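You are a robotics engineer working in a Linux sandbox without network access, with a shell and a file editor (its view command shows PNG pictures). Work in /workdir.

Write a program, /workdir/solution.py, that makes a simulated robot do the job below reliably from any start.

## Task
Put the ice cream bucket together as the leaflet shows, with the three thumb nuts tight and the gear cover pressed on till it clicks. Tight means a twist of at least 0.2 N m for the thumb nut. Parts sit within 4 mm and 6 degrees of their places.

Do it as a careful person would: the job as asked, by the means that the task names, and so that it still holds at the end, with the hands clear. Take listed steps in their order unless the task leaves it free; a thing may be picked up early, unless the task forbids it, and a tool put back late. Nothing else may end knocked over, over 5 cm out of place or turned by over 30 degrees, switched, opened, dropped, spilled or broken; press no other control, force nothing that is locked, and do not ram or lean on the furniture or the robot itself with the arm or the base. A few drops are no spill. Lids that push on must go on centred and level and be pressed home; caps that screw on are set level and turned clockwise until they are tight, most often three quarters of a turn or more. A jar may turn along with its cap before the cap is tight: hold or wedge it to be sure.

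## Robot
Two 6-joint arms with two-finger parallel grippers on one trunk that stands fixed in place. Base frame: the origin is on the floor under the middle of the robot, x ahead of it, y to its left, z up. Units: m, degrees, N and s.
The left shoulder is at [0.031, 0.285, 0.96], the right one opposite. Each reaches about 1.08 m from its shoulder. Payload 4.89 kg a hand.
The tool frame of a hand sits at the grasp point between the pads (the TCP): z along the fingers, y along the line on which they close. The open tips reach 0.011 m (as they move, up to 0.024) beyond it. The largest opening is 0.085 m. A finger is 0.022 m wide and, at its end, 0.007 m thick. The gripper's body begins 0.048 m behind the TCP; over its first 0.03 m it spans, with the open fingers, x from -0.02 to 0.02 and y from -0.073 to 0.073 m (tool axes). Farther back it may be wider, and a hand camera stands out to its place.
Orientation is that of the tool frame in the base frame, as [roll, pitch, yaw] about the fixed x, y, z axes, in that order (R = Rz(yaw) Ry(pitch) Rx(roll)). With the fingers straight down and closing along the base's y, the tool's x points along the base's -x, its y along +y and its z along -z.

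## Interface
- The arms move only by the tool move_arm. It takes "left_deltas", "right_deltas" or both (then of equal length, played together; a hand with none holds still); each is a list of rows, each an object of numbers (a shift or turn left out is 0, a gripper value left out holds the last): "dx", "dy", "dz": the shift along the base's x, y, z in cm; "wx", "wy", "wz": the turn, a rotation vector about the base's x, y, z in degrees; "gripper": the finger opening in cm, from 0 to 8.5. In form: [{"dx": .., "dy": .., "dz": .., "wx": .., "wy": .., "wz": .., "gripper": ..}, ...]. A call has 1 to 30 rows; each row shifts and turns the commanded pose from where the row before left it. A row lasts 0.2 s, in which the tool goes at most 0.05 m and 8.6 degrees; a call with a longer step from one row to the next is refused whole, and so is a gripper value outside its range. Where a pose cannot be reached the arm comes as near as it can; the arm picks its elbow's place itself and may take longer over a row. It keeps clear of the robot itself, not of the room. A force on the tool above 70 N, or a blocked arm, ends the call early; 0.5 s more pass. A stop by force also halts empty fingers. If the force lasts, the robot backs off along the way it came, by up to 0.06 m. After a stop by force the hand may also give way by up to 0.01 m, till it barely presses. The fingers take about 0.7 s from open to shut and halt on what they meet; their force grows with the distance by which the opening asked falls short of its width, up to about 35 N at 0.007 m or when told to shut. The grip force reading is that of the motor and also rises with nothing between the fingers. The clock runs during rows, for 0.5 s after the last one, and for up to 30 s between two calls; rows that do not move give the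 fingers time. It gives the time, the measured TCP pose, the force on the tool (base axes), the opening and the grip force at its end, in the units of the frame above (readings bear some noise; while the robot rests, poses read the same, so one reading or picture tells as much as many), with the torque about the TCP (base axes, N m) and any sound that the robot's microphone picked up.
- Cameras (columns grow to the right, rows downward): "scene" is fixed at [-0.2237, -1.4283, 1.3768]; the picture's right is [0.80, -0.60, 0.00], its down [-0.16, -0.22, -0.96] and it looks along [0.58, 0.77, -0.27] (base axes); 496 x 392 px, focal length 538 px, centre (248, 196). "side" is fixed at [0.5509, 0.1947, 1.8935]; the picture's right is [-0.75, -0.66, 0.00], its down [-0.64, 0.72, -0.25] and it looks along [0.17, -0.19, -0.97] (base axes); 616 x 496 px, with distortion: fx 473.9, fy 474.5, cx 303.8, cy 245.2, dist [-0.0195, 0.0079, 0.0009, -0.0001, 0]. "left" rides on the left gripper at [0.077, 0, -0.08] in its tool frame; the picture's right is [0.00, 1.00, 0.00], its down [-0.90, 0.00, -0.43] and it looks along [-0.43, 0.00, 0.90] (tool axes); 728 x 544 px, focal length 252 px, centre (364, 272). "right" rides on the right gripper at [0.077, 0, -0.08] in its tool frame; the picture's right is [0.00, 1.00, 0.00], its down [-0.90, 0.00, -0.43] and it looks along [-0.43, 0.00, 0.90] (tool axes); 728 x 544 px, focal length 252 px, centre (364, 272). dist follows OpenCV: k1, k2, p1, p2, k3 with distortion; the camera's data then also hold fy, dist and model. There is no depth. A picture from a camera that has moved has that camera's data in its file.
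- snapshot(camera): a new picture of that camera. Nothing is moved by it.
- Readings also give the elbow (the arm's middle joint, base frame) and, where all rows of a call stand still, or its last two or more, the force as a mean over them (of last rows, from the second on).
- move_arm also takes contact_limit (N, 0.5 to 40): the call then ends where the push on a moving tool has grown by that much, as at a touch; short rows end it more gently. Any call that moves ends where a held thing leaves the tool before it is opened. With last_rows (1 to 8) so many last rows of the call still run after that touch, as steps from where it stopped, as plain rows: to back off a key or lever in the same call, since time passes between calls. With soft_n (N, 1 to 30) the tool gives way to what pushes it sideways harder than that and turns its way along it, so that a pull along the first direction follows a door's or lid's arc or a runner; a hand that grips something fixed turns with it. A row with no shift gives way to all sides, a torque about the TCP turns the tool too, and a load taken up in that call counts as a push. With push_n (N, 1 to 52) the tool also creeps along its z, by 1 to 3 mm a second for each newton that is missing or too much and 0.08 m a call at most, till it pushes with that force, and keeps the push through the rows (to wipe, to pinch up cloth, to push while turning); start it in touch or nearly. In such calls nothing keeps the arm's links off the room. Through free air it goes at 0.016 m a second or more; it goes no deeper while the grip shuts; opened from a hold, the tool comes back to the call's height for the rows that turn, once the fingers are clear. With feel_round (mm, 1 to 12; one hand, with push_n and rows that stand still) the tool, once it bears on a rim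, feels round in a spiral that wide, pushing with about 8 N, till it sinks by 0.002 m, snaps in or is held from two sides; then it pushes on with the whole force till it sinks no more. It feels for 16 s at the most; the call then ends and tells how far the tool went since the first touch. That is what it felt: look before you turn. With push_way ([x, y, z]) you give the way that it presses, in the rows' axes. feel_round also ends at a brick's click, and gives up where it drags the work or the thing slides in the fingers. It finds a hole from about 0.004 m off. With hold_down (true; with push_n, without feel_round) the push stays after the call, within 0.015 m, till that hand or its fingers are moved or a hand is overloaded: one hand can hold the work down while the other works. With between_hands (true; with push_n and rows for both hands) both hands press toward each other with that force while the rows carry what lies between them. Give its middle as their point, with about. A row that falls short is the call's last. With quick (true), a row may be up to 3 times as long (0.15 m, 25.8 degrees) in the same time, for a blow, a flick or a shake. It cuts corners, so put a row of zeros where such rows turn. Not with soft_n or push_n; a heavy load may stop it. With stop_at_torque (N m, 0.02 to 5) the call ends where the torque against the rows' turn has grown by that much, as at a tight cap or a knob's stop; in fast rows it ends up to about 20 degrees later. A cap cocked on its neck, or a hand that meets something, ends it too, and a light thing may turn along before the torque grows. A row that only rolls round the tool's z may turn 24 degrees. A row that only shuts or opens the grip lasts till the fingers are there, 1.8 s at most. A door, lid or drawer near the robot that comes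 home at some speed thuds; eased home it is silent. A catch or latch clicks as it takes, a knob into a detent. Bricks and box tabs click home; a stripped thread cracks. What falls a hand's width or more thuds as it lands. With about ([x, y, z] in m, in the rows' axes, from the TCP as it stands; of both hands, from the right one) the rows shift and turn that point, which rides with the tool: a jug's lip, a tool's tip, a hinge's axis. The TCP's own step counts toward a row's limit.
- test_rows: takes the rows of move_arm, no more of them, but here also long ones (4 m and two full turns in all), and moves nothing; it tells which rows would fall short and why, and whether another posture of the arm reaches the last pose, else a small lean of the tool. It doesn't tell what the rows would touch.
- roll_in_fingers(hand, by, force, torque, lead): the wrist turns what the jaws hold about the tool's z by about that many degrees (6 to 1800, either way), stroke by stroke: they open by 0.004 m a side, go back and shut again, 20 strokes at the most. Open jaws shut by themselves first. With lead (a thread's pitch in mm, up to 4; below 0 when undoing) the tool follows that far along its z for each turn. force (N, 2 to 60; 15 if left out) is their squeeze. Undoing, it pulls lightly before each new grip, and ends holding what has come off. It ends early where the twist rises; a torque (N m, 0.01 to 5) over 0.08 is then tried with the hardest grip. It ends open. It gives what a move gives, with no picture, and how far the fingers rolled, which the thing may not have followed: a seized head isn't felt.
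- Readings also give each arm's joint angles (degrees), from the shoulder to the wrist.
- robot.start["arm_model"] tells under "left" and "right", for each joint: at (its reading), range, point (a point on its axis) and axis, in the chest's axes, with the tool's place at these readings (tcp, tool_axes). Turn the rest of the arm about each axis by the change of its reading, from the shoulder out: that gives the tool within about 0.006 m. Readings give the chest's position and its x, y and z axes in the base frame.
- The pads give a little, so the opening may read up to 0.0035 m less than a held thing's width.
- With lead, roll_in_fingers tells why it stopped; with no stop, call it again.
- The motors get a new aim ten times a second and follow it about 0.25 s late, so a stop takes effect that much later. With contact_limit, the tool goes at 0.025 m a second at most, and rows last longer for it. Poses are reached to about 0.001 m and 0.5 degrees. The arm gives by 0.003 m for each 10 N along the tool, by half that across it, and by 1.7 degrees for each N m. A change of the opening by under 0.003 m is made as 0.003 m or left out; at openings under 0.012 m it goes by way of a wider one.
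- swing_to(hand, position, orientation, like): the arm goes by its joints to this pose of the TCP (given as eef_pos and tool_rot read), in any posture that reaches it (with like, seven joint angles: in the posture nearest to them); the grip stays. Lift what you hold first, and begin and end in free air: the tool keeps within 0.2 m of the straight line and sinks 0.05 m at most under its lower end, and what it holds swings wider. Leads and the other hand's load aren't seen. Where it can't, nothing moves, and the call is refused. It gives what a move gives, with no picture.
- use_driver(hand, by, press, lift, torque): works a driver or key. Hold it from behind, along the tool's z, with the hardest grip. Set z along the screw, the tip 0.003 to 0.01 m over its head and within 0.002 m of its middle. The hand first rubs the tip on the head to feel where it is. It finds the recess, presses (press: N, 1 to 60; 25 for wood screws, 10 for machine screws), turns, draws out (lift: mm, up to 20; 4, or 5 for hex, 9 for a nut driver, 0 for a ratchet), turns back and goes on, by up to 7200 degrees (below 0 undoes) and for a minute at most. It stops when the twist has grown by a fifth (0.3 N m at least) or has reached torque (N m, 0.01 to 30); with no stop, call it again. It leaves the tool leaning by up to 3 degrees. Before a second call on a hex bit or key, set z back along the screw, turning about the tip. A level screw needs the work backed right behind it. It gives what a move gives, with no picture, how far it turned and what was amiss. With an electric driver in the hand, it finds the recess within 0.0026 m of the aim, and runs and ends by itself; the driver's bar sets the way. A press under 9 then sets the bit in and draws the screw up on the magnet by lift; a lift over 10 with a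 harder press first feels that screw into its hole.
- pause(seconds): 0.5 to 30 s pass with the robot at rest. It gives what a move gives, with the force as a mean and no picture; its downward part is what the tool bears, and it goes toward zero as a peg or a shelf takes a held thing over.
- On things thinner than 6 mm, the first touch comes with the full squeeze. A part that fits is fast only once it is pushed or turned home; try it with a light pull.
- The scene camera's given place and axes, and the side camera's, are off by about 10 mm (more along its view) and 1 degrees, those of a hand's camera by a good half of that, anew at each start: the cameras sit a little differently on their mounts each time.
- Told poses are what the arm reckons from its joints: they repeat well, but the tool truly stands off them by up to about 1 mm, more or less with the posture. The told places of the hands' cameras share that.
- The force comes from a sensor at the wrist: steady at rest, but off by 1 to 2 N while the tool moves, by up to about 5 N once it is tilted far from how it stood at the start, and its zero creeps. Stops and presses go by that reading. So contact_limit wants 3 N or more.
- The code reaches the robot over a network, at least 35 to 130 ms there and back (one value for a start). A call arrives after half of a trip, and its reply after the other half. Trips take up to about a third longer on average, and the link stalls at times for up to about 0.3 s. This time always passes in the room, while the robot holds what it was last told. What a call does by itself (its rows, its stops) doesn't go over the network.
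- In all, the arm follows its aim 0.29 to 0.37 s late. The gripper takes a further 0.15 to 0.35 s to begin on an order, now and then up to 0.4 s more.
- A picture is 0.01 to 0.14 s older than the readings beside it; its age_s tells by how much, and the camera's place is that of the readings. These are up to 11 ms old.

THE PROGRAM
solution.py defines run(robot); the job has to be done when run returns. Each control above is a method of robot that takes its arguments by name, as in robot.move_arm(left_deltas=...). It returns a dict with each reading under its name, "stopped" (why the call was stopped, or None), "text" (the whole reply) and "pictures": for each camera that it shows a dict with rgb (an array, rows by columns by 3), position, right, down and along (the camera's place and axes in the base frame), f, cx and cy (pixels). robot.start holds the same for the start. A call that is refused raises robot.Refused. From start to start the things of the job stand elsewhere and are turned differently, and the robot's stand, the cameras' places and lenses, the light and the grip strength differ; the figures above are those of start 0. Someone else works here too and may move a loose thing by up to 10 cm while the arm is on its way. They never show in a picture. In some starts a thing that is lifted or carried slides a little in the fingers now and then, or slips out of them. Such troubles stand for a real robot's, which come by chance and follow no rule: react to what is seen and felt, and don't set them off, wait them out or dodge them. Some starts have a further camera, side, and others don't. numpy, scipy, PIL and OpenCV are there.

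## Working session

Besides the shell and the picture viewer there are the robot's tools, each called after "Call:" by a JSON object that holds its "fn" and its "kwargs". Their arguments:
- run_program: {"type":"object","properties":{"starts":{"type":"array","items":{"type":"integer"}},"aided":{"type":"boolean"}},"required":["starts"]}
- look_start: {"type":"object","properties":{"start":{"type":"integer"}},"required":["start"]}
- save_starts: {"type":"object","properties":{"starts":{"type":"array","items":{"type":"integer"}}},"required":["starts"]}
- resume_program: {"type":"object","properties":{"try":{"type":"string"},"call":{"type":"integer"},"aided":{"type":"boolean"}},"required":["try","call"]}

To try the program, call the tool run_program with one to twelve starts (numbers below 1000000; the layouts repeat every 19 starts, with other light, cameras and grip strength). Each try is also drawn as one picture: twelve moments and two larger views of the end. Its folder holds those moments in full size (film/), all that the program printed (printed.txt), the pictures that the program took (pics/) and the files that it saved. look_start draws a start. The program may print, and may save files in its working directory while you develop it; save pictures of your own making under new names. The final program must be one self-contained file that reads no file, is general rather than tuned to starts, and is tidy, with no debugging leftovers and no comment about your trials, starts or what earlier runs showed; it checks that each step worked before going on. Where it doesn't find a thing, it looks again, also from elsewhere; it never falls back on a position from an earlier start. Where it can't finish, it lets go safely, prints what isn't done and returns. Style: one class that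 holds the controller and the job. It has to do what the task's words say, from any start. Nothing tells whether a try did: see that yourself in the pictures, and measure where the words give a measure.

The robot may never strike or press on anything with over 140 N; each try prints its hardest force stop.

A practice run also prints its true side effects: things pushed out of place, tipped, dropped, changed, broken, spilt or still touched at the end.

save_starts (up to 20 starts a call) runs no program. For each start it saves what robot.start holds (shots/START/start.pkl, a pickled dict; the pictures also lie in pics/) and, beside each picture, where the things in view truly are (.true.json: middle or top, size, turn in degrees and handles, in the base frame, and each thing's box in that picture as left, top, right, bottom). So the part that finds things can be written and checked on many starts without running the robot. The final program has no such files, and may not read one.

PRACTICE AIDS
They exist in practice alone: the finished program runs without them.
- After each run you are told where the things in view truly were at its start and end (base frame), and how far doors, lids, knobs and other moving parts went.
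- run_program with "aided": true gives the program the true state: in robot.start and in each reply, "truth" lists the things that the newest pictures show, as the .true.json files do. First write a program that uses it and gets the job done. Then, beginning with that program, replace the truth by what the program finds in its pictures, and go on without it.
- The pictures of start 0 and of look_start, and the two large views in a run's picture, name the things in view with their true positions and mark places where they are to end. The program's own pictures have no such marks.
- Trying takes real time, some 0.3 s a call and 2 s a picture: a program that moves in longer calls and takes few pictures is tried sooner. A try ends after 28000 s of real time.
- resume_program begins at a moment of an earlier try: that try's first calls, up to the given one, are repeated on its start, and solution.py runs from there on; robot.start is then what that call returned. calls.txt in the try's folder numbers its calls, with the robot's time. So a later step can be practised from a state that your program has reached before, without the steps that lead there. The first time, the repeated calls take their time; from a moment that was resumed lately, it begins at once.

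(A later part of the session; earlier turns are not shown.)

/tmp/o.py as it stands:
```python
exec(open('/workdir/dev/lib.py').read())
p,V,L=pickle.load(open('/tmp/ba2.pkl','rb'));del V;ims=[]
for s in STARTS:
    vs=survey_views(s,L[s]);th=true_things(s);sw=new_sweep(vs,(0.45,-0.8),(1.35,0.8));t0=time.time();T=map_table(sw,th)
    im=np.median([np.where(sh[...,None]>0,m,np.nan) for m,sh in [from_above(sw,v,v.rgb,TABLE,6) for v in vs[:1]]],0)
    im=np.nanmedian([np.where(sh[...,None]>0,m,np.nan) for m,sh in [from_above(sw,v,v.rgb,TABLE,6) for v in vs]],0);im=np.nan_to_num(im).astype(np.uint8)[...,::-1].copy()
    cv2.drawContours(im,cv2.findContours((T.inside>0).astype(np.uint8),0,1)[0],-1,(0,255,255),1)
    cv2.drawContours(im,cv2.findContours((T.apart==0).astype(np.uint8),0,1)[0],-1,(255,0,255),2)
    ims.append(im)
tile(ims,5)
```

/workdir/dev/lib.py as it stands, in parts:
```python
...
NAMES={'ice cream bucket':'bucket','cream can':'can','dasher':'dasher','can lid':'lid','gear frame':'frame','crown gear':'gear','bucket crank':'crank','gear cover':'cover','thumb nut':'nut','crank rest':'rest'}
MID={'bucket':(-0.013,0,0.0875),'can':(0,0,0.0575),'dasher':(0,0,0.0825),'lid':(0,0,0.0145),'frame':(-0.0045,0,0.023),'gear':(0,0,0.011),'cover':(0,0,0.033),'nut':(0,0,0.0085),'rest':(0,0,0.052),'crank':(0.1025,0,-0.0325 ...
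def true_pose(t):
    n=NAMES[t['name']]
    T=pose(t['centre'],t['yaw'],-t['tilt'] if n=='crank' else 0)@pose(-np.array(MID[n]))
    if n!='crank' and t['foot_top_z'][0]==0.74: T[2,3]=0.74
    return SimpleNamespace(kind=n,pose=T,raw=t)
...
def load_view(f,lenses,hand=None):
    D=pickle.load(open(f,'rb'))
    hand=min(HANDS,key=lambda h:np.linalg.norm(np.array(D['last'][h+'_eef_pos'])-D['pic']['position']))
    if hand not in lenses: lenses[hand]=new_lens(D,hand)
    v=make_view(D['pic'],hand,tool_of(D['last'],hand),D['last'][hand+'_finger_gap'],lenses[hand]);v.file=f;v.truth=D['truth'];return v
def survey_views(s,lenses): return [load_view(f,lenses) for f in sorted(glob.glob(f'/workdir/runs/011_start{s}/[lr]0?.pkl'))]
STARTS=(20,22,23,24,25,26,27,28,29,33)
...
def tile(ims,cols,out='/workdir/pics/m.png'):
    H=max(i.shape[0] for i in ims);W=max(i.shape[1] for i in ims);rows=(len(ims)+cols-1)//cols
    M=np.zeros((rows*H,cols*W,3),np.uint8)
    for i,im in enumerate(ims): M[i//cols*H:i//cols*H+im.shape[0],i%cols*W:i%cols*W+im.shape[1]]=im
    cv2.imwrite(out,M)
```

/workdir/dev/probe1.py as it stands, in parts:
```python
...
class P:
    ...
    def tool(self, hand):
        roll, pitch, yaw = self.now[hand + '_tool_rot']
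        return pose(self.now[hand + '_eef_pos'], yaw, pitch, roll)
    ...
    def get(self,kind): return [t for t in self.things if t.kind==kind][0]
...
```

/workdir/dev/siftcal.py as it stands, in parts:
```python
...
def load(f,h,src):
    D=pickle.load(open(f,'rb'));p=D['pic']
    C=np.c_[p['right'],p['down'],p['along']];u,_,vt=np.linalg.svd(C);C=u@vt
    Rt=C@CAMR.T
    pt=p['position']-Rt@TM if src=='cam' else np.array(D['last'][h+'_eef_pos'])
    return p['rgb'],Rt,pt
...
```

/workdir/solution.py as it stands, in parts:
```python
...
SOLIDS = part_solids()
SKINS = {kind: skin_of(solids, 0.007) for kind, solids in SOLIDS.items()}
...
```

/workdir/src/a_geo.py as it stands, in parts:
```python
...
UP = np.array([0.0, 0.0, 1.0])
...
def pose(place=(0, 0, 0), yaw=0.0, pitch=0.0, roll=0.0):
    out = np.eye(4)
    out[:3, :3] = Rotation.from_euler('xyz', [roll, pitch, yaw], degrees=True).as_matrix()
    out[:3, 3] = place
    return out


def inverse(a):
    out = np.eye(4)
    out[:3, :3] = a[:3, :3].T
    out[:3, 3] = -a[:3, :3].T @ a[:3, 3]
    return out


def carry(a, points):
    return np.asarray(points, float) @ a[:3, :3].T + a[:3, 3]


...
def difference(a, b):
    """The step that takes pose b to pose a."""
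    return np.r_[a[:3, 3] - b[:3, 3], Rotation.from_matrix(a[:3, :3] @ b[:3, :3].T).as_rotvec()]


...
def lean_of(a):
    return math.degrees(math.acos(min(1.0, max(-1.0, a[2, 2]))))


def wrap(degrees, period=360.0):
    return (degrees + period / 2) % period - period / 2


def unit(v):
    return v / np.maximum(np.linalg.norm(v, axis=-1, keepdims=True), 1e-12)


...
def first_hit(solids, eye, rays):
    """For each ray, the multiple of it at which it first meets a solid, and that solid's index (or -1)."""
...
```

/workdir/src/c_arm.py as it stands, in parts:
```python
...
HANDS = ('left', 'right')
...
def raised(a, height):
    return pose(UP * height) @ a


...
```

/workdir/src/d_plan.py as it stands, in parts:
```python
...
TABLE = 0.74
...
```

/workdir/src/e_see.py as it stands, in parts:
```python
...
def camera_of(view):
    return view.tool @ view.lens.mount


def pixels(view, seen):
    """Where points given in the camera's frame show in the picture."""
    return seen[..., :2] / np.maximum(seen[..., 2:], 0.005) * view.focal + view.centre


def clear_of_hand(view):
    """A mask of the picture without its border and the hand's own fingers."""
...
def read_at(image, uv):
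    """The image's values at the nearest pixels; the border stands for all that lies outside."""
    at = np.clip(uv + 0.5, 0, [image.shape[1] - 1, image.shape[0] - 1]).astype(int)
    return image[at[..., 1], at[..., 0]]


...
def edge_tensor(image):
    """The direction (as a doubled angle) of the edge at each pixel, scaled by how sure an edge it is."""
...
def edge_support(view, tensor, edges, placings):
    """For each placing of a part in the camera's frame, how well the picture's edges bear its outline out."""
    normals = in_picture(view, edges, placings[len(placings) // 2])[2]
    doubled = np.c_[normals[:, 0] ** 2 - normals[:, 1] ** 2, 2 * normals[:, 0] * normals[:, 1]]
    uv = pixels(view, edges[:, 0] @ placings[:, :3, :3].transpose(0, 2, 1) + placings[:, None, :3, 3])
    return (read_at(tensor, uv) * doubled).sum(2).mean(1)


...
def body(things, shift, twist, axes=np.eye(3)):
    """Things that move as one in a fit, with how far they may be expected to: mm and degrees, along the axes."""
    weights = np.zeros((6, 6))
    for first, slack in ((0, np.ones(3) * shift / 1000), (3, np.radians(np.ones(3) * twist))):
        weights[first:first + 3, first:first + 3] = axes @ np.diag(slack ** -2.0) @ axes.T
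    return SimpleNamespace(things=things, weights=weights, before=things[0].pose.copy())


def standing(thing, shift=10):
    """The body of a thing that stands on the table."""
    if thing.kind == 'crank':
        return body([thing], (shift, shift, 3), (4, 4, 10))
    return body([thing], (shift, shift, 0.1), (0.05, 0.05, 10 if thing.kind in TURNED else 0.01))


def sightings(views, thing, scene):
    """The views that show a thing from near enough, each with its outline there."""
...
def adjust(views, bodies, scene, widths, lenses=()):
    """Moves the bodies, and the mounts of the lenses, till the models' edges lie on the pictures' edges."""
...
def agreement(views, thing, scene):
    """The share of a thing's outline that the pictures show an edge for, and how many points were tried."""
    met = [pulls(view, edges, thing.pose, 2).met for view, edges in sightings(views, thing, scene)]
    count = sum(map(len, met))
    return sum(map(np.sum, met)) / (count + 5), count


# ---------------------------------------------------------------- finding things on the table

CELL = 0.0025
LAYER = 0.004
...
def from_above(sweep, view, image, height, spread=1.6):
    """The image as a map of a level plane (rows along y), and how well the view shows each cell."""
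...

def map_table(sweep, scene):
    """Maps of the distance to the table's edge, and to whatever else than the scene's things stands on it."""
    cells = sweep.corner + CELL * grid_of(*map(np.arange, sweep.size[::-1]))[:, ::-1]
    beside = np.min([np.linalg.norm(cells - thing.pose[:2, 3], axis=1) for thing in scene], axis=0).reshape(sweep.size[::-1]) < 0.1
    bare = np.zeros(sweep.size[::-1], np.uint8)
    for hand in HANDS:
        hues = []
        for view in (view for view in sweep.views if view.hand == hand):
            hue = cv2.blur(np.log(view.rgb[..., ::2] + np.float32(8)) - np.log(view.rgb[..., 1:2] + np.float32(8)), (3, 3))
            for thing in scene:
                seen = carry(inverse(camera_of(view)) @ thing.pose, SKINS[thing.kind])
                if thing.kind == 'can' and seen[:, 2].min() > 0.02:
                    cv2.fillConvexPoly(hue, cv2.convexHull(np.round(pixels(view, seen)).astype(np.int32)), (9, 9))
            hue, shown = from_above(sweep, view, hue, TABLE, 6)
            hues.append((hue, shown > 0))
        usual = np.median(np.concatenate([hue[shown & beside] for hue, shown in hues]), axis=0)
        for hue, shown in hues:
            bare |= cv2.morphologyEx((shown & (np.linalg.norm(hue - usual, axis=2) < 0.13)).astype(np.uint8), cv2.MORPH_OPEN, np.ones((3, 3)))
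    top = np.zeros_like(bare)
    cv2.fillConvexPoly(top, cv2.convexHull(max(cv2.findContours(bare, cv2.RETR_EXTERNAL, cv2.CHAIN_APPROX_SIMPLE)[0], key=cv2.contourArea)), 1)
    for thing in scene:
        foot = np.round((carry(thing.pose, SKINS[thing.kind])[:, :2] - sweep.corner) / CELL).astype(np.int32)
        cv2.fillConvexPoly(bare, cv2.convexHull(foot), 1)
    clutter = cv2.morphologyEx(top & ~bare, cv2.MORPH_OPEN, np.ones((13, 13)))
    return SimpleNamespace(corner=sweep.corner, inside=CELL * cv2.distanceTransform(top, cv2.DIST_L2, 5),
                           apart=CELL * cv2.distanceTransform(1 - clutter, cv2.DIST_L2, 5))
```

View /workdir/pics/m.png

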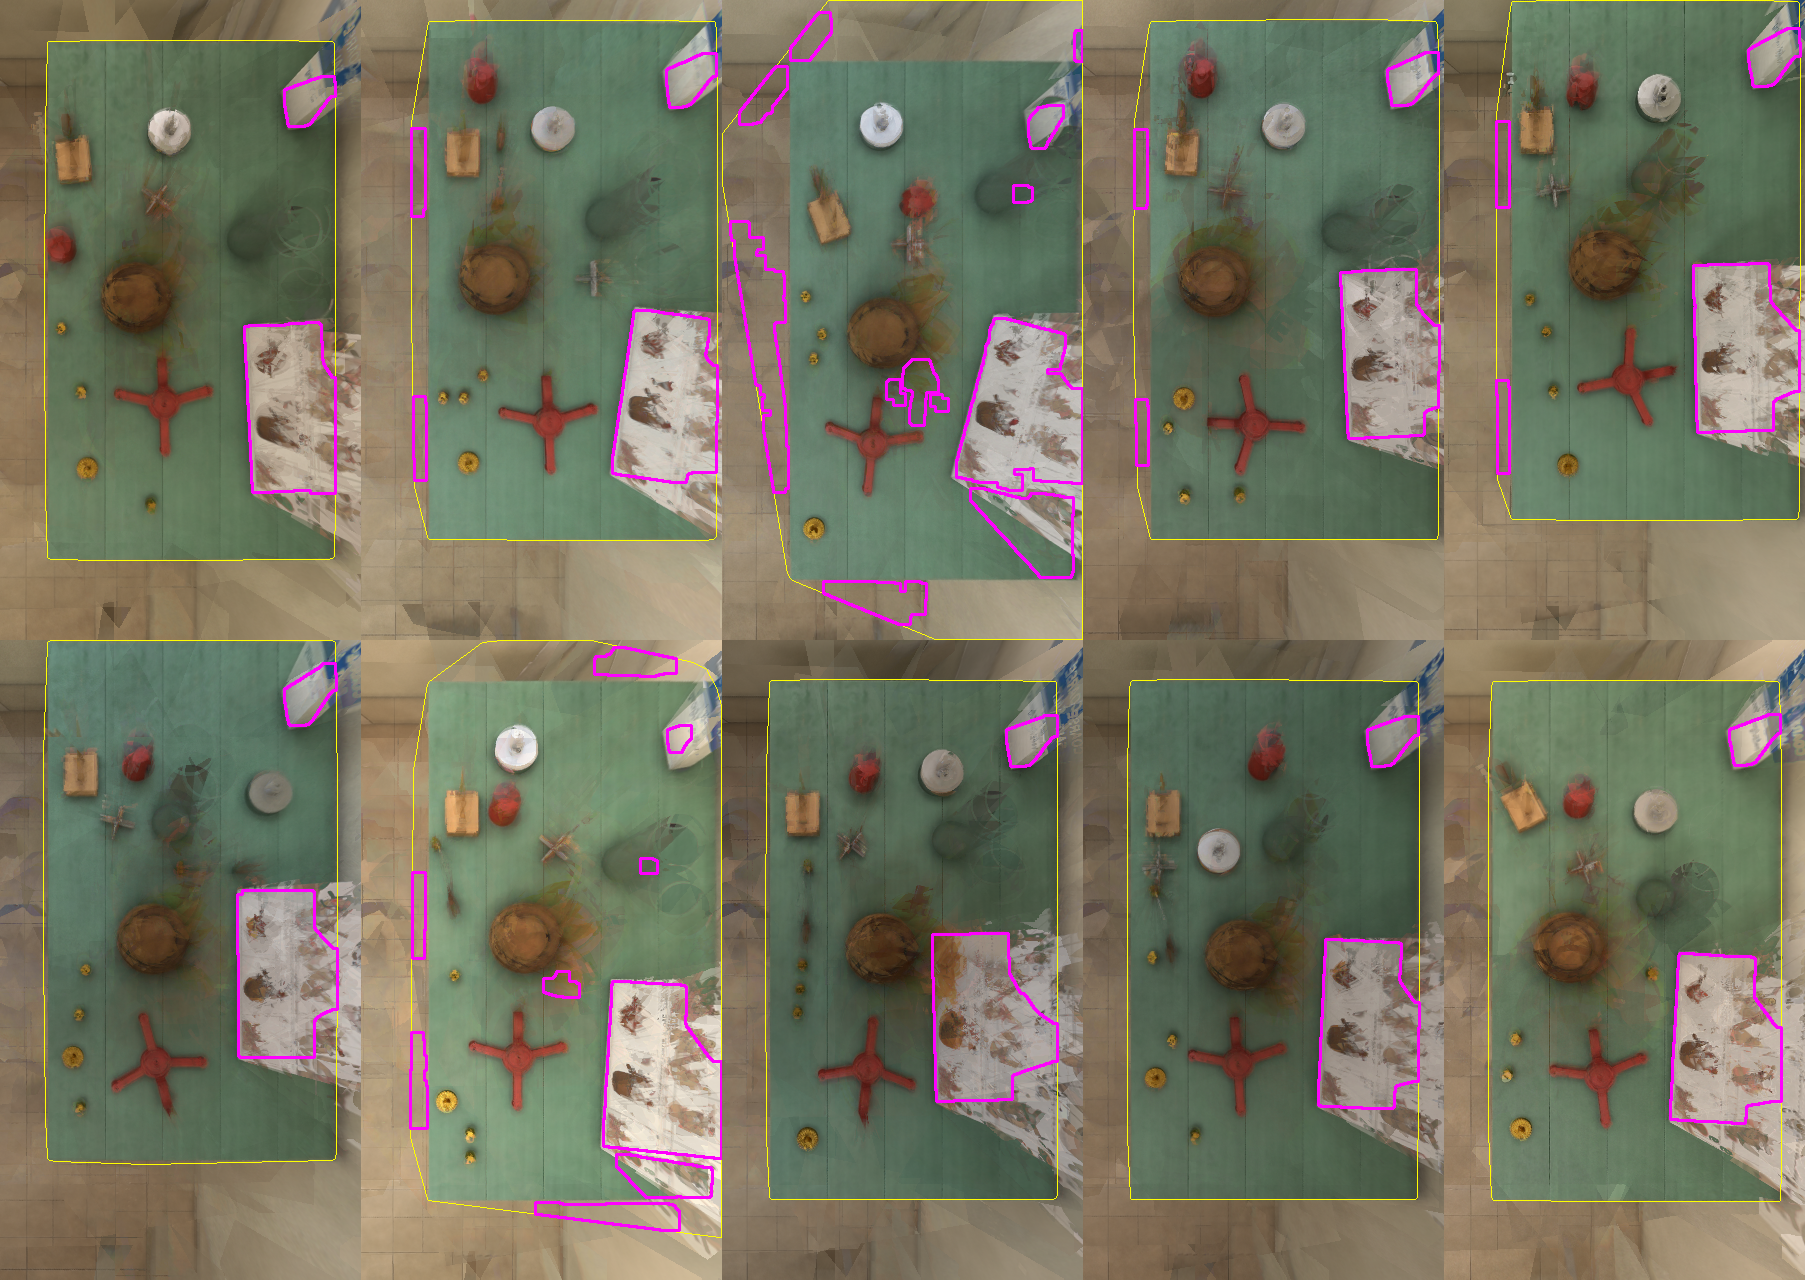

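```bash
cd /workdir; python - <<'EOF'
s=open('/workdir/src/e_see.py').read()
s=s[:s.index('def map_table')]
s+='''def map_table(sweep, scene):
    """Maps of the distance to the table's edge, and to whatever else than the scene's things stands on it."""
    def filled(points):
        cells = np.round((points[:, :2] - sweep.corner) / CELL).astype(np.int32)
        return cv2.fillConvexPoly(np.zeros(sweep.size[::-1], np.uint8), cv2.convexHull(cells), 1)

    feet = np.max([filled(carry(thing.pose, SKINS[thing.kind])) for thing in scene], axis=0)
    between = filled(np.array([thing.pose[:3, 3] for thing in scene])) > cv2.dilate(feet, np.ones((25, 25)))
    bare, shown = np.zeros((2, *feet.shape))
    for hand in HANDS:
        maps = [from_above(sweep, view, cv2.blur(np.log(view.rgb + np.float32(8)), (3, 3)), TABLE, 6)
                for view in sweep.views if view.hand == hand]
        maps = [(logs[..., ::2] - logs[..., 1:2], weight > 0) for logs, weight in maps]
        hues = np.concatenate([hue[seen & between] for hue, seen in maps])
        usual = max(hues[::len(hues) // 100], key=lambda hue: (abs(hues[::20] - hue).max(1) < 0.05).sum())
        bare += sum(seen & (np.linalg.norm(hue - usual, axis=2) < 0.12) for hue, seen in maps)
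        shown += sum(seen for _, seen in maps)
    mostly = cv2.morphologyEx((bare > 0.5 * shown).astype(np.uint8), cv2.MORPH_OPEN, np.ones((5, 5)))
    border = max(cv2.findContours(mostly, cv2.RETR_EXTERNAL, cv2.CHAIN_APPROX_SIMPLE)[0], key=cv2.contourArea)
    top = filled(cv2.boxPoints(cv2.minAreaRect(border)) * CELL + sweep.corner)
    clutter = cv2.morphologyEx(top & (bare == 0) & (feet == 0), cv2.MORPH_OPEN, np.ones((13, 13)))
    return SimpleNamespace(corner=sweep.corner, inside=CELL * cv2.distanceTransform(top, cv2.DIST_L2, 5),
                           apart=CELL * cv2.distanceTransform(1 - clutter, cv2.DIST_L2, 5))
'''
open('/workdir/src/e_see.py','w').write(s)
EOF
sed -i 's/ims.append(im)/ims.append(cv2.resize(im,None,fx=.7,fy=.7,interpolation=cv2.INTER_AREA))/' /tmp/o.py; python /tmp/o.py 2>&1 | grep -v -i warn | tail
```

```text
(no output)
```

View /workdir/pics/m.png

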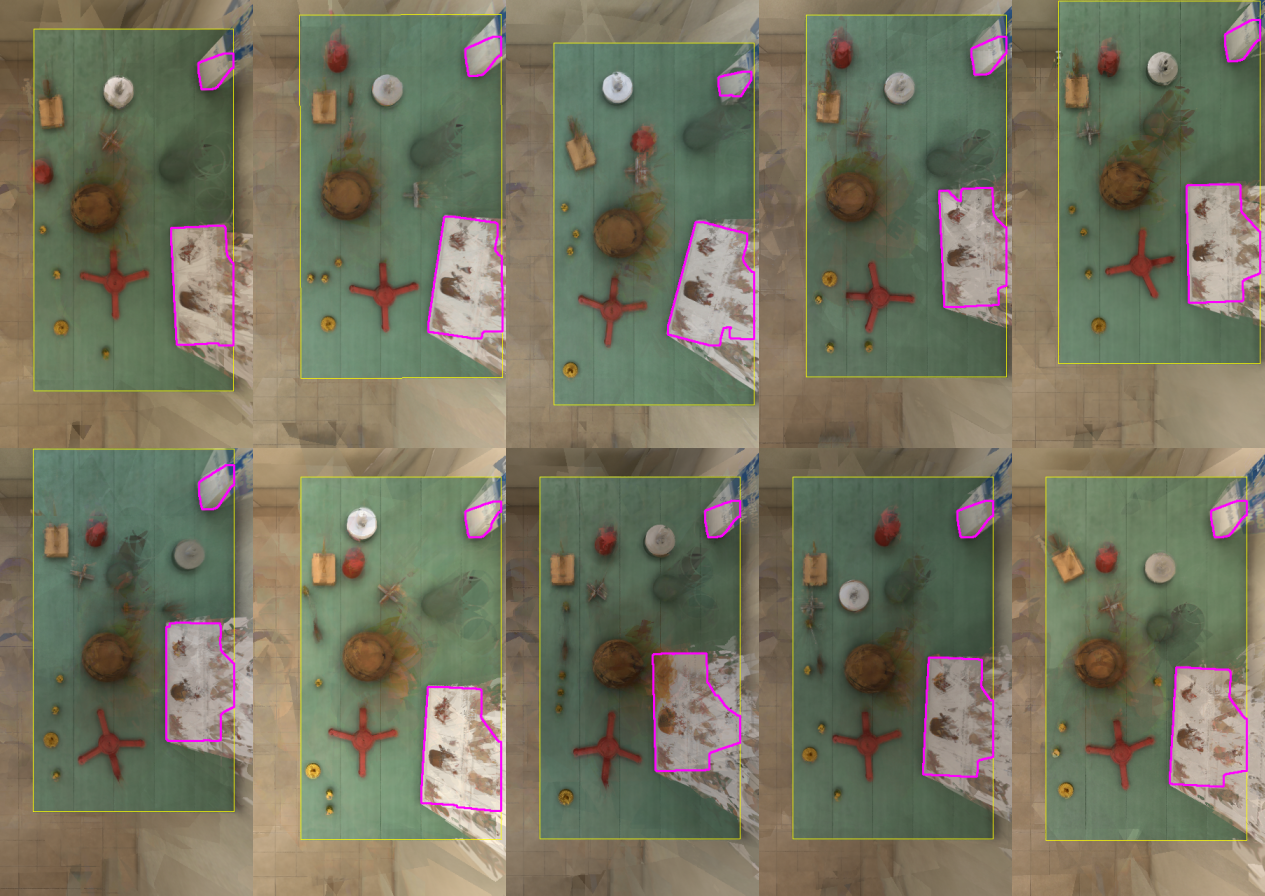

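```bash
cd /workdir; df -h /workdir /tmp | cat; du -sh runs; ls runs/011_start20/pics | head -8; ls runs/011_start20/pics | wc -l; python - <<'EOF'
s=open('/workdir/src/e_see.py').read()
marker='''

# ---------------------------------------------------------------- finding things on the table'''
new='''

def refit(views, thing, scene, shift, twist, axes=np.eye(3)):
    """Fits a thing that is about where it was thought to be; gives its agreement."""
    group = body([thing], shift, twist, axes)
    for widths in ((5, 4, 3), (2, 2)):
        adjust(views, [group], scene, widths)
    return agreement(views, thing, scene)


def hunt(views, thing, scene, shift, twist, axes, pivot):
    """The best fit of a thing that may have shifted and turned about the pivot by that much, with its agreement."""
    seen = sightings(views, thing, scene)
    tensors = [cv2.GaussianBlur(edge_tensor(view.image), (0, 0), 2.0) for view, _ in seen]
    span = np.r_[np.ones(3) * shift / 1000, np.radians(np.ones(3) * twist)]
    chance = np.random.default_rng(0)
    steps = chance.uniform(-1, 1, (4000, 6)) * span
    for narrowing in (0.2, 0.08, 0):
        places = np.tile(pose(-pivot) @ thing.pose, (len(steps), 1, 1))
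        places[:, :3] = Rotation.from_rotvec(steps[:, 3:] @ axes.T).as_matrix() @ places[:, :3]
        places[:, :3, 3] += pivot + steps[:, :3] @ axes.T
        support = sum((edge_support(view, tensor, edges[::1 + len(edges) // 120], inverse(camera_of(view)) @ places)
                       for (view, edges), tensor in zip(seen, tensors)), np.zeros(len(places)))
        steps = np.repeat(steps[np.argsort(-support)[:40]], 50, axis=0) + chance.normal(size=(2000, 6)) * span * narrowing
    found = SimpleNamespace(kind=thing.kind, pose=places[support.argmax()])
    others = [other for other in scene if other is not thing]
    return found.pose, refit(views, found, others, np.array(shift) / 3, np.array(twist) / 3, axes)[0], found


def slot_of(views, cover, scene):
    """The yaw, in the cover's own frame, at which its red wall has a gap; None if the views show none."""
    angles, heights = np.meshgrid(np.radians(np.arange(360)), np.arange(0.004, 0.03, 0.002))
    normals = np.stack([np.cos(angles), np.sin(angles), 0 * angles], -1).reshape(-1, 3)
    points = 0.034 * normals + np.outer(heights.ravel(), UP)
    redness, weight = np.zeros((2, 360))
    for view in views:
        eye = camera_of(view)[:3, 3]
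        rays = carry(inverse(cover.pose), eye) - points
        uv = pixels(view, carry(inverse(camera_of(view)) @ cover.pose, points))
        facing = (unit(rays * (1, 1, 0)) * normals).sum(1)
        shown = np.maximum(facing - 0.35, 0) * read_at(clear_of_hand(view), uv) / np.linalg.norm(rays, axis=1) ** 2
        for other in (other for other in scene if other is not cover):
            origin = carry(inverse(other.pose), eye)
            shown *= first_hit(SOLIDS[other.kind], origin, carry(inverse(other.pose) @ cover.pose, points) - origin)[0] > 1
        at = uv.astype(np.float32)[None]
        red, green, _ = cv2.remap(view.rgb, at[..., 0], at[..., 1], cv2.INTER_LINEAR)[0].T.astype(float)
        redness += (shown * np.clip((red - green) / (red + green + 20), 0, 0.2) / 0.2).reshape(-1, 360).sum(0)
        weight += shown.reshape(-1, 360).sum(0)
    around = (np.arange(360)[:, None] + np.arange(-26, 27)) % 360
    profile, known = (redness / (weight + 1e-9))[around], (weight[around] > 5).all(1)
    contrast = known * (np.minimum(profile[:, :8].mean(1), profile[:, -8:].mean(1)) - profile[:, 14:-14].mean(1))
    best = contrast.argmax()
    if contrast[best] < 0.45:
        return None
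    gap = np.clip(1.5 - 2 * profile[best] / np.percentile(profile[best], 85), 0, 1)
    return best + gap @ np.arange(-26, 27) / gap.sum()
'''
s=s.replace(marker,new+marker)
s=s.replace("    return found.pose, refit(views, found, others, np.array(shift) / 3, np.array(twist) / 3, axes)[0], found","    share = refit(views, found, others, np.array(shift) / 3, np.array(twist) / 3, axes)[0]\n    return found.pose, share")
open('/workdir/src/e_see.py','w').write(s)
import pickle
EOF
cat > dev/t3.py <<'EOF'
exec(open('/workdir/dev/lib.py').read())
p,V,L=pickle.load(open('/tmp/ba2.pkl','rb'));TH={v.start:v.all for v in V};del V
def err(t,T,tool):
    d=difference(t,T);R=tool[:3,:3];return '(%4.1f %4.1f %4.1f|%4.1f %4.1f %4.1f)'%(*(d[:3]@R*1e3),*np.degrees(d[3:]@R))
for kind in sys.argv[1:]:
  for s in STARTS:
    f=f'/workdir/runs/011_start{s}/{kind}_%s.pkl'
    if not os.path.exists(f%'c'): continue
    a,b,c=(load_view(f%k,L[s]) for k in 'abc')
    scene=[true_pose(t) for t in a.truth if t['name'] in NAMES]
    t=min([o for o in scene if o.kind==kind],key=lambda o:np.linalg.norm(o.pose[:2,3]-b.tool[:2,3]),default=None)
    if t is None: continue
    T=t.pose.copy();adjust([a],[standing(t)],scene,(4,3,2,2));out=f'{kind} {s} tilt {180-lean_of(b.tool):.0f} hover %.2f %d '%agreement([a],t,scene)+'%.1f'%(1e3*np.linalg.norm(t.pose[:3,3]-T[:3,3]))
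    held=inverse(raised(b.tool,-0.05))@t.pose
    for v in (b,c):
        t.pose=v.tool@held;T=t.pose.copy();R=v.tool[:3,:3]
        tr=[true_pose(o) for o in v.truth if NAMES.get(o['name'])==kind];tr=min(tr,key=lambda o:np.linalg.norm(o.pose[:3,3]-T[:3,3]),default=None)
        sh,n=refit([v],t,[],(1.5,1.5,0.5),(1,2,1.5),R);P,sh2=hunt([v],t,[],(12,1.5,12),(2,15,3),R,v.tool[:3,3])
        mid=lambda P:P@pose(MID[kind]);E=lambda P:'%4.1f %4.1f %4.1f %4.1f°'%(*((mid(P)[:3,3]-tr.raw['centre'])*1e3),lean_of(P)-tr.raw['tilt']) if tr else '-'
        out+=f' | {sh:.2f} {n:3d} {E(t.pose)} ; {sh2:.2f} {E(P)}'
    print(out)
EOF
python dev/t3.py can dasher lid crank > /tmp/a.txt & python dev/t3.py cover frame gear nut; wait; cat /tmp/a.txt
```

```text
Filesystem      Size  Used Avail Use% Mounted on
/dev/vda        252G  3.5G   78G   5% /
/dev/vda        252G  3.5G   78G   5% /
1.5G	runs
000_left.json
000_left.png
000_right.json
000_right.png
000_scene.json
000_scene.png
000_side.json
000_side.png
122
cover 20 tilt 0 hover 0.95 165 0.3 | 0.90 246 -0.4 -0.2  0.1  0.1° ; 0.90 -0.4 -0.2  0.1  0.1° | 0.86 247  0.0 -0.0  0.1  0.1° ; 0.87  0.0 -0.0  0.1  0.1°
cover 22 tilt 0 hover 0.94 166 0.2 | 0.89 242  0.2 -0.8 -0.3  0.1° ; 0.88  0.2 -0.8 -0.3  0.1° | 0.86 242  0.4 -0.1 -0.5  0.2° ; 0.85  0.4 -0.1 -0.6  0.2°
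cover 23 tilt 0 hover 0.85 165 0.5 | 0.80 248  0.0 -0.0 -0.1  0.0° ; 0.79  0.1 -0.1 -0.2  0.0° | 0.79 248  0.0  0.4  0.1  0.0° ; 0.79  0.0  0.4  0.1  0.1°
cover 24 tilt 0 hover 0.88 165 1.5 | 0.81 258 -1.4 -0.1 -0.2  0.1° ; 0.82 -1.4 -0.1 -0.3  0.1° | 0.80 259 -0.4 -0.6 -0.9  0.1° ; 0.81 -0.3 -0.6 -0.9  0.1°
cover 25 tilt 0 hover 0.93 164 0.6 | 0.91 247  0.3 -0.6 -0.2  0.1° ; 0.90  0.3 -0.6 -0.2  0.2° | 0.89 247 -0.3 -0.3  0.1  0.1° ; 0.88 -0.3 -0.3  0.1  0.1°
cover 26 tilt 0 hover 0.88 166 1.2 | 0.88 240  0.1 -0.6  0.7  0.1° ; 0.87  0.0 -0.6  0.7  0.1° | 0.87 240  0.2 -0.5  0.6  0.2° ; 0.88  0.1 -0.5  0.7  0.2°
cover 27 tilt 0 hover 0.92 165 0.5 | 0.89 259  0.4  0.4 -0.2  0.1° ; 0.90  0.4  0.4 -0.2  0.1° | 0.89 259  0.1  0.1 -0.2  0.1° ; 0.88  0.1  0.1 -0.2  0.0°
cover 28 tilt 0 hover 0.91 165 0.6 | 0.91 251 -0.4 -0.8  0.6  0.1° ; 0.91 -0.4 -0.7  0.5  0.1° | 0.93 251  0.2  0.1  0.7  0.1° ; 0.92  0.2  0.1  0.6  0.1°
cover 29 tilt 0 hover 0.91 166 0.5 | 0.88 246  0.3 -0.1 -0.1  0.0° ; 0.87  0.3 -0.1 -0.2  0.0° | 0.87 247  0.2 -0.2  0.0  0.1° ; 0.87  0.2 -0.2 -0.0  0.1°
cover 33 tilt 0 hover 0.91 166 0.7 | 0.91 263  0.5  0.5  0.7  0.1° ; 0.91  0.5  0.5  0.7  0.1° | 0.88 261  0.6  0.1  0.4  0.4° ; 0.88  0.7  0.1  0.4  0.4°
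frame 20 tilt 0 hover 0.80 748 0.5 | 0.86 916  0.0 -0.1  0.4  0.1° ; 0.86  0.0 -0.1  0.4  0.1° | 0.85 916  0.1 -0.9 -0.3  0.2° ; 0.85  0.1 -0.9 -0.3  0.2°
frame 22 tilt 0 hover 0.79 734 0.6 | 0.80 831  0.1 -0.3 -0.2  0.1° ; 0.81  0.1 -0.3 -0.2  0.1° | 0.76 832 -0.2 -0.4  0.3  0.1° ; 0.76 -0.2 -0.4  0.3  0.0°
frame 23 tilt 0 hover 0.83 742 0.4 | 0.84 1023  0.2 -0.4 -1.0  0.0° ; 0.83  0.2 -0.3 -1.1  0.1° | 0.82 1023  0.5 -1.1 -0.6  0.0° ; 0.82  0.5 -1.1 -0.6  0.0°
frame 24 tilt 0 hover 0.80 748 0.6 | 0.79 795 -1.1  0.2  0.5  0.1° ; 0.79 -1.1  0.2  0.6  0.0° | 0.78 796 -1.2 -0.6  0.6  0.1° ; 0.78 -1.2 -0.6  0.6  0.1°
frame 25 tilt 0 hover 0.80 742 0.8 | 0.75 942  0.3 -0.0  0.0  0.2° ; 0.75  0.3 -0.0  0.0  0.2° | 0.75 942  0.6 -0.2  0.5  0.2° ; 0.75  0.6 -0.2  0.5  0.2°
frame 26 tilt 0 hover 0.82 743 1.0 | 0.79 919  0.3  0.7  0.3 -0.6° ; 0.79  0.3  0.8  0.3 -0.4° | 0.79 920  0.3  0.7  1.0  0.1° ; 0.78  0.3  0.7  1.0  0.2°
frame 27 tilt 0 hover 0.84 741 0.8 | 0.88 938  0.6 -0.6  0.5  0.2° ; 0.87  0.6 -0.6  0.5  0.2° | 0.85 938  0.3 -0.4  0.7  0.2° ; 0.85  0.3 -0.4  0.6  0.2°
frame 28 tilt 0 hover 0.83 721 0.8 | 0.79 1029  0.1 -0.1  0.3  0.2° ; 0.78  0.1 -0.1  0.3  0.2° | 0.75 1028  0.3  0.1  0.0  0.2° ; 0.74  0.3  0.1 -0.0  0.2°
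frame 29 tilt 0 hover 0.79 721 1.2 | 0.77 965  0.3 -0.7  0.4  0.2° ; 0.77  0.3 -0.6  0.3  0.2° | 0.75 960  0.2 -0.5  0.1  0.5° ; 0.74  0.2 -0.5  0.0  0.4°
frame 33 tilt 0 hover 0.80 718 0.8 | 0.80 984 -0.3 -0.5  1.1  0.1° ; 0.80 -0.3 -0.5  1.2  0.1° | 0.78 986 -0.1 -0.7  0.4  0.2° ; 0.78 -0.1 -0.7  0.5  0.1°
gear 20 tilt 0 hover 0.84 142 0.5 | 0.70  91 -0.5 -0.6 -0.2  0.5° ; 0.68 -0.2 -0.5 -0.8  0.8° | 0.69  91  0.4 -0.2 -0.2  0.3° ; 0.69  0.1 -0.2  0.5  1.7°
gear 22 tilt 0 hover 0.85 142 0.5 | 0.74 173 -0.6  0.3 -0.4  0.6° ; 0.75 -0.4  0.2 -0.8  0.8° | 0.65 173 -0.7  0.5 -0.2  0.6° ; 0.67 -0.6  0.5 -0.5  0.8°
gear 23 tilt 0 hover 0.88 139 0.5 | 0.70 170 -0.4 -0.4 -0.1  1.3° ; 0.69  0.1 -0.4 -1.7  0.4° | 0.69 170 -0.7  0.4  0.5  1.3° ; 0.70 -0.1  0.5 -1.0  0.4°
gear 24 tilt 0 hover 0.83 140 0.9 | 0.75 171 -0.3 -0.5 -0.1  0.5° ; 0.77 -0.3 -0.5 -0.1  0.5° | 0.73 171 -0.3 -0.2 -0.1  0.5° ; 0.77 -0.3 -0.2 -0.0  0.8°
gear 25 tilt 0 hover 0.87 140 0.5 | 0.68  90  0.8 -0.1 -1.0  0.2° ; 0.65  0.7 -0.0 -0.8  0.3° | 0.67  90  0.2 -0.0 -0.9  0.2° ; 0.68 -0.7 -0.1  1.4  2.4°
gear 26 tilt 0 hover 0.83 143 0.7 | 0.69  91  0.3  0.1 -0.2  0.4° ; 0.75 -0.3  0.1  1.6  2.0° | 0.70  91 -0.1 -0.2  0.1  0.3° ; 0.69  0.1 -0.2 -0.3  0.4°
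gear 27 tilt 0 hover 0.86 140 0.2 | 0.67  94 -0.4 -0.0 -0.2  0.5° ; 0.68 -1.1  0.1  1.5  1.4° | 0.70  94  0.2  0.1  1.2  0.9° ; 0.62 -0.8  0.2  3.2  4.9°
gear 28 tilt 0 hover 0.84 139 1.0 | 0.74  92  0.6 -0.5 -0.1  0.5° ; 0.75  0.7 -0.5 -0.3  0.5° | 0.69  92  0.4 -0.0 -0.3  0.2° ; 0.69  0.2  0.0  0.2  0.6°
gear 29 tilt 0 hover 0.85 141 0.4 | 0.05  69 -0.6  0.5 50.0  0.1° ; 0.25 -10.2 -2.0 29.4  6.2° | 0.00  69 -80.2 -99.5 199.8  0.0° ; 0.10 -96.3 -102.6 182.6  7.0°
gear 33 tilt 0 hover 0.84 142 0.1 | 0.67  91  0.3  0.1  0.1  0.1° ; 0.72  0.2  0.1  0.4  0.2° | 0.65  91  0.7  0.2 -0.5  0.1° ; 0.68  0.3  0.1  0.4  0.3°
nut 20 tilt 0 hover 0.81 69 0.7 | 0.82  73  0.5 -0.1 -0.5 -0.9° ; 0.84  0.9  0.0 -1.0 -0.0° | 0.82  73  0.1 -0.7 -0.6 -0.9° ; 0.83  0.6 -0.4 -1.3  1.0°
nut 22 tilt 0 hover 0.90 68 0.3 | 0.65  73  0.5  0.4 -0.4  0.2° ; 0.79 -0.2  0.4  0.7  1.1° | 0.63  73  0.4  0.4 -0.7  0.2° ; 0.65 -0.6  0.6  0.8  1.8°
nut 23 tilt 10 hover 0.86 66 0.4 | 0.83  82 -0.6  0.5 -0.5  0.3° ; 0.85 -1.6  1.2  0.5  1.2° | 0.85  83 -0.6  0.3 -0.2  0.4° ; 0.90 -1.5  0.7  0.6  1.4°
nut 24 tilt 0 hover 0.89 68 0.4 | 0.60  77  0.5  0.1 -0.4 -0.9° ; 0.71 -0.1  0.1  0.5  0.3° | 0.60  77  0.7 -0.7  0.5 -0.7° ; 0.70  0.1 -0.6  1.3 -0.2°
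nut 25 tilt 0 hover 0.85 68 0.2 | 0.78  74 -0.2 -0.0 -0.4 -0.5° ; 0.79 -0.3  0.1 -0.3 -0.3° | 0.67  74 -0.5 -1.0  0.6 -0.7° ; 0.76 -1.0 -0.4  1.4  1.1°
nut 26 tilt 0 hover 0.87 70 0.7 | 0.81  69 -0.3  0.3 -0.5 -0.8° ; 0.86 -0.4  0.3 -0.4 -0.6° | 0.76  69  0.0 -0.2 -0.0 -0.8° ; 0.68 -0.5 -0.2  0.6  0.2°
nut 27 tilt 0 hover 0.89 67 0.1 | 0.64  42  0.3  0.0 -0.4 -0.7° ; 0.81 -0.8  0.4  1.0  0.1° | 0.62  42 -0.0  0.2 -0.7 -0.8° ; 0.79 -1.3  0.7  1.2  0.3°
nut 28 tilt 0 hover 0.89 68 0.8 | 0.82  45 -0.6 -1.2 -0.5  0.2° ; 0.88 -1.4 -0.8  0.5  0.9° | 0.76  45 -0.7 -0.7 -0.4  0.3° ; 0.69 -1.8 -0.3  0.9  1.8°
nut 29 tilt 0 hover 0.90 67 0.2 | 0.79  76  0.3  0.4 -0.4 -0.8° ; 0.82 -0.6  0.6  0.7 -0.5° | 0.67  76  0.1  0.6 -0.8 -0.6° ; 0.77 -1.7  0.9  1.4  0.9°
nut 33 tilt 0 hover 0.84 70 0.1 | 0.71  74 -0.1  0.1  0.5  0.5° ; 0.76 -0.6 -0.1  1.0  0.3° | 0.71  75  0.2  0.4  0.2  0.4° ; 0.69  0.0  0.4  0.3  1.8°
can 20 tilt 30 hover 0.76 313 0.3 | 0.67 222  1.4  0.7 -0.2 -0.8° ; 0.82  1.0  0.4 -0.3 -0.1° | 0.70 222  1.5  0.9 -0.3 -0.9° ; 0.84  1.1  0.4 -0.3 -0.1°
can 22 tilt 30 hover 0.67 314 0.6 | 0.85 240  1.3  0.6  0.3 -0.3° ; 0.84  1.1  0.5  0.4 -0.1° | 0.82 240  1.6  0.4  0.1 -0.2° ; 0.81  1.5  0.3  0.1 -0.1°
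can 23 tilt 50 hover 0.67 277 0.5 | 0.31 129 10.0 -0.4  0.3  0.4° ; 0.76  1.1  0.2  0.2 -0.1° | 0.29 129  9.6 -0.4  0.3  0.4° ; 0.74  0.8  0.1  0.2 -0.1°
can 24 tilt 40 hover 0.73 314 1.1 | 0.51 230  3.2 -0.1 -0.6 -0.5° ; 0.79  0.6  0.3 -0.4 -0.3° | 0.45 230  3.6 -0.5 -0.7 -0.5° ; 0.80  1.1  0.1 -0.5 -0.2°
can 25 tilt 0 hover 0.83 284 0.2 | 0.90 201  0.9  0.6  0.2 -0.5° ; 0.91  0.9  0.8  0.1 -0.5° | 0.91 201  0.6 -0.0  0.4  0.3° ; 0.93  0.7  0.1  0.2  0.3°
can 26 tilt 0 hover 0.68 287 0.7 | 0.82 209  0.5 -0.7  0.7  0.4° ; 0.81  0.5 -0.6  0.6  0.4° | 0.46 207  0.5 -0.4  0.9  0.4° ; 0.86  0.3 -0.1  0.4  0.3°
can 27 tilt 40 hover 0.67 314 0.1 | 0.49 225  4.2  0.6 -0.1 -0.2° ; 0.82  0.9  0.1  0.3  0.0° | 0.44 226  4.3  0.4  0.7 -0.2° ; 0.80  1.1 -0.3  0.9  0.0°
can 28 tilt 20 hover 0.82 313 0.9 | 0.90 220  0.4 -0.8  0.0 -0.4° ; 0.90  0.3 -0.8  0.1 -0.3° | 0.90 220  0.6 -0.3 -0.2 -0.3° ; 0.92  0.6 -0.3 -0.1 -0.2°
can 29 tilt 0 hover 0.74 284 0.5 | 0.82 204  0.1 -0.1  0.0  0.5° ; 0.81  0.1  0.0 -0.1  0.4° | 0.80 204 -0.1 -0.4 -0.3  0.4° ; 0.81 -0.1 -0.4 -0.3  0.4°
can 33 tilt 10 hover 0.63 291 0.6 | 0.72 207  1.4  0.3 -0.2 -0.5° ; 0.95  1.5  0.1 -0.2 -0.4° | 0.46 222  1.0  0.9 -1.0 -0.0° ; 0.94  1.3 -0.0 -0.7 -0.3°
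dasher 20 tilt 0 hover 0.78 660 0.7 | 0.82 577  0.2  0.2  0.3  0.1° ; 0.82  0.3  0.2  0.1  0.2° | 0.82 578 -0.5 -0.7 -0.4  0.1° ; 0.82 -0.5 -0.7 -0.5  0.1°
dasher 22 tilt 30 hover 0.79 617 0.2 | 0.80 584  0.8  0.1  0.1  0.3° ; 0.81  0.9  0.1  0.0  0.4° | 0.77 585  0.5  0.8  0.2  0.3° ; 0.78  0.7  0.8 -0.0  0.3°
dasher 23 tilt 0 hover 0.80 563 0.1 | 0.80 486 -0.4  0.4  0.3  0.3° ; 0.80 -0.3  0.4 -0.0  0.3° | 0.78 486  0.2 -0.3  0.4  0.2° ; 0.78  0.3 -0.3  0.2  0.2°
dasher 24 tilt 0 hover 0.83 619 0.7 | 0.84 534 -1.0 -0.1 -0.9  0.2° ; 0.85 -0.8 -0.2 -1.3  0.3° | 0.83 533 -0.0 -0.2 -0.2  0.2° ; 0.83  0.2 -0.2 -0.6  0.2°
dasher 25 tilt 0 hover 0.84 647 0.7 | 0.88 530  0.9 -0.1 -0.2  0.2° ; 0.88  0.6 -0.1  0.2  0.1° | 0.87 528  1.0  0.3  0.1  0.5° ; 0.87  0.8  0.2  0.4  0.4°
dasher 26 tilt 0 hover 0.72 614 0.5 | 0.80 534  0.1 -0.9  0.0  0.2° ; 0.80 -0.1 -0.8  0.6  0.1° | 0.79 532  0.2 -0.9  0.2  0.2° ; 0.79 -0.1 -0.8  0.7  0.1°
dasher 27 tilt 0 hover 0.80 639 0.0 | 0.83 590 -0.4  0.3  0.6  0.3° ; 0.83 -0.5  0.3  0.8  0.3° | 0.80 590 -0.8  0.5  0.5  0.4° ; 0.79 -1.0  0.5  1.1  0.3°
dasher 28 tilt 0 hover 0.85 638 0.2 | 0.86 592  0.2 -0.6 -0.5  0.1° ; 0.85  0.2 -0.6 -0.5  0.1° | 0.87 592  0.7 -0.3 -0.5  0.3° ; 0.89  0.6 -0.3 -0.3  0.3°
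dasher 29 tilt 0 hover 0.75 562 0.4 | 0.81 491 -0.1 -0.4 -0.6  0.2° ; 0.81 -0.0 -0.4 -0.6  0.2° | 0.79 492  0.0 -0.2 -0.7  0.1° ; 0.79  0.1 -0.2 -0.7  0.1°
dasher 33 tilt 0 hover 0.71 656 0.6 | 0.82 564  0.0 -0.2  0.4  0.0° ; 0.81  0.1 -0.2  0.3  0.1° | 0.75 563  0.2 -0.2  0.2  0.1° ; 0.74  0.2 -0.2  0.2  0.1°
lid 20 tilt 0 hover 0.89 216 0.6 | 0.86 315  0.6 -0.4 -0.3  0.0° ; 0.85  0.6 -0.5 -0.3  0.1° | 0.83 315  0.7 -0.1 -0.6  0.0° ; 0.82  0.7 -0.1 -0.6  0.1°
lid 22 tilt 0 hover 0.89 218 0.5 | 0.83 326 -0.1  0.0  0.7  0.1° ; 0.83 -0.1  0.0  0.7  0.1° | 0.86 325  0.0  0.4 -0.5  0.1° ; 0.86  0.0  0.5 -0.5  0.0°
lid 23 tilt 0 hover 0.88 217 0.4 | 0.83 307  0.8  0.3 -0.3  0.1° ; 0.83  0.8  0.3 -0.3  0.1° | 0.84 307 -0.0 -0.0  0.2  0.1° ; 0.86 -0.0 -0.1  0.2  0.2°
lid 24 tilt 0 hover 0.89 219 0.9 | 0.80 162 -0.0 -0.4 -0.8  0.4° ; 0.80  0.0 -0.4 -0.8  0.3° | 0.80 162  0.1 -0.4 -0.5  0.3° ; 0.81  0.1 -0.5 -0.5  0.4°
lid 25 tilt 10 hover 0.91 217 0.1 | 0.86 327  0.7 -0.1  0.7  0.1° ; 0.86  0.7 -0.1  0.7  0.1° | 0.84 327  0.4 -0.0  0.4  0.1° ; 0.84  0.4 -0.0  0.4  0.1°
lid 26 tilt 50 hover 0.80 151 0.6 | 0.79 150  0.8 -0.4  0.8  0.6° ; 0.79  0.7 -0.4  1.0  0.5° | 0.79 150  1.0 -0.4  0.2  0.7° ; 0.78  0.9 -0.3  0.5  0.4°
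lid 27 tilt 0 hover 0.88 216 0.4 | 0.81 155 -0.1  0.0  0.6  0.1° ; 0.82 -0.1  0.0  0.6  0.1° | 0.82 155  0.3 -0.2 -0.1  0.1° ; 0.83  0.3 -0.2 -0.1  0.1°
lid 28 tilt 10 hover 0.89 219 0.9 | 0.00 136 -1.0 -3.7 50.4  0.1° ; 0.20 -7.0 -0.0 31.2 12.7° | 0.03 138 -80.6 95.8 200.5  0.2° ; 0.09 -87.3 100.1 205.8  6.4°
lid 29 tilt 0 hover 0.88 218 0.4 | 0.03 150  0.2  4.4 50.5  0.8° ; 0.19 -5.9  2.3 36.6 11.8° | 0.10 126 -80.1 104.4 200.6  0.6° ; 0.10 -103.5 103.4 206.7 14.6°
lid 33 tilt 0 hover 0.87 217 0.7 | 0.84 155  0.3  0.0  0.5  0.1° ; 0.84  0.3  0.1  0.5  0.2° | 0.39 154  0.6  0.5  4.1  2.0° ; 0.84  1.2  0.3 -0.3  0.4°
crank 20 tilt 0 hover 0.67 196 1.0 | 0.59  88  0.4  0.5 -0.1 -0.6° ; 0.42  1.4  9.4  4.8  5.0° | 0.56  86  0.2  0.1 -0.2 -0.6° ; 0.54  0.1  0.0 -0.2 -0.8°
crank 22 tilt 29 hover 0.68 350 1.1 | 0.55 242 -0.0 -0.2 -0.4 -0.3° ; 0.64  0.0  0.1  0.8 -0.8° | 0.25 218  1.4 -0.5  2.8 -0.1° ; 0.59 -0.4 -0.2  0.2 -0.1°
crank 23 tilt 0 hover 0.56 326 0.7 | 0.63 241  0.1 -0.0 -0.2  0.6° ; 0.61  0.9 -0.3 -0.6  0.2° | 0.59 240  0.0  0.7 -0.4 -0.2° ; 0.57  0.8  0.2  0.3 -0.8°
crank 24 tilt 0 hover 0.77 194 1.4 | 0.62  85 -0.2 -0.3 -0.3  0.9° ; 0.61 -0.3  0.0 -0.1  2.2° | 0.62  85  0.4 -0.2 -1.0  1.1° ; 0.59  0.2  0.2 -0.9  0.8°
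crank 25 tilt 0 hover 0.72 189 0.8 | 0.64  87  0.8 -0.2  0.4  0.6° ; 0.62 -0.0  0.2  0.8  0.2° | 0.65  87  0.4 -0.5  0.2  0.6° ; 0.65  0.4 -0.1  0.3  0.2°
crank 26 tilt 19 hover 0.65 290 1.2 | 0.63  84 -0.6 -0.3  0.4 -0.3° ; 0.50  1.1 -1.1  0.4  1.4° | 0.67  84  0.4 -0.2  1.1 -0.2° ; 0.63 -0.3  0.3  1.3 -1.0°
crank 27 tilt 29 hover 0.69 267 0.7 | 0.53  71  1.0 -0.4 -0.2 -0.4° ; 0.48  0.1 -4.8  8.1  2.4° | 0.51  72  0.8 -0.3  0.1 -0.3° ; 0.37 -1.2 -4.5  9.5  3.6°
crank 28 tilt 29 hover 0.66 353 0.4 | 0.67 245  0.1 -0.1 -0.7 -0.1° ; 0.69  0.2 -0.6  0.4 -0.6° | 0.65 244 -0.0 -0.1 -0.3  0.0° ; 0.66  0.1 -0.5  0.5 -0.3°
crank 29 tilt 19 hover 0.57 331 0.9 | 0.69 450 -0.1 -0.3 -0.5 -0.2° ; 0.68 -0.2 -0.3 -0.2 -0.4° | 0.65 450  0.1  0.1 -0.8 -0.2° ; 0.64  0.1  0.1 -0.6 -0.3°
crank 33 tilt 0 hover 0.52 323 1.1 | 0.61 229  0.4  0.2 -0.4  0.3° ; 0.63  0.8 -0.2  0.8  0.8° | 0.62 229  0.6  0.5 -0.2  0.3° ; 0.63  0.3  0.4  0.8  0.5°
```

```bash
cd /workdir; cat > /tmp/o.py <<'EOF'
exec(open('/workdir/dev/lib.py').read())
p,V,L=pickle.load(open('/tmp/ba2.pkl','rb'));TH={v.start:v.all for v in V};del V
for s in STARTS:
    th=TH[s];c=[t for t in th if t.kind=='cover'][0];out=[]
    for v in survey_views(s,L[s])+[load_view(f'/workdir/runs/011_start{s}/cover_a.pkl',L[s])]:
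        if not sightings([v],c,th): continue
        e=carry(inverse(c.pose),camera_of(v)[:3,3]);az=np.degrees(np.arctan2(e[1],e[0]));y=slot_of([v],c,th)
        if y is not None or abs(az)<45: out.append(f'az{az:.0f} d{np.linalg.norm(e)*100:.0f}:'+('None' if y is None else f'{wrap(y):.1f}'))
    v=load_view(f'/workdir/runs/011_start{s}/cover_b.pkl',L[s]);t=[true_pose(o) for o in v.truth if NAMES.get(o['name'])=='cover'][0];refit([v],t,[],2,(1,1,.01))
    e=carry(inverse(t.pose),camera_of(v)[:3,3]);y=slot_of([v],t,[])
    print(s,out,'held az %.0f'%np.degrees(np.arctan2(e[1],e[0])),y and round(wrap(y),1))
EOF
python /tmp/o.py
```

```text
20 ['az-45 d49:None', 'az-4 d48:1.0'] held az -151 None
22 [] held az -161 None
23 ['az23 d47:2.0', 'az37 d44:1.6', 'az-22 d39:None', 'az-26 d20:None'] held az -26 None
24 ['az-32 d21:None'] held az -32 None
25 ['az-0 d43:-0.1', 'az0 d36:-1.1', 'az-36 d48:-3.3'] held az 78 None
26 ['az30 d43:-1.7'] held az 131 None
27 ['az-41 d42:None', 'az-8 d38:-0.8'] held az -137 None
28 ['az33 d43:None'] held az 133 None
29 [] held az 120 None
33 [] held az -165 None
```

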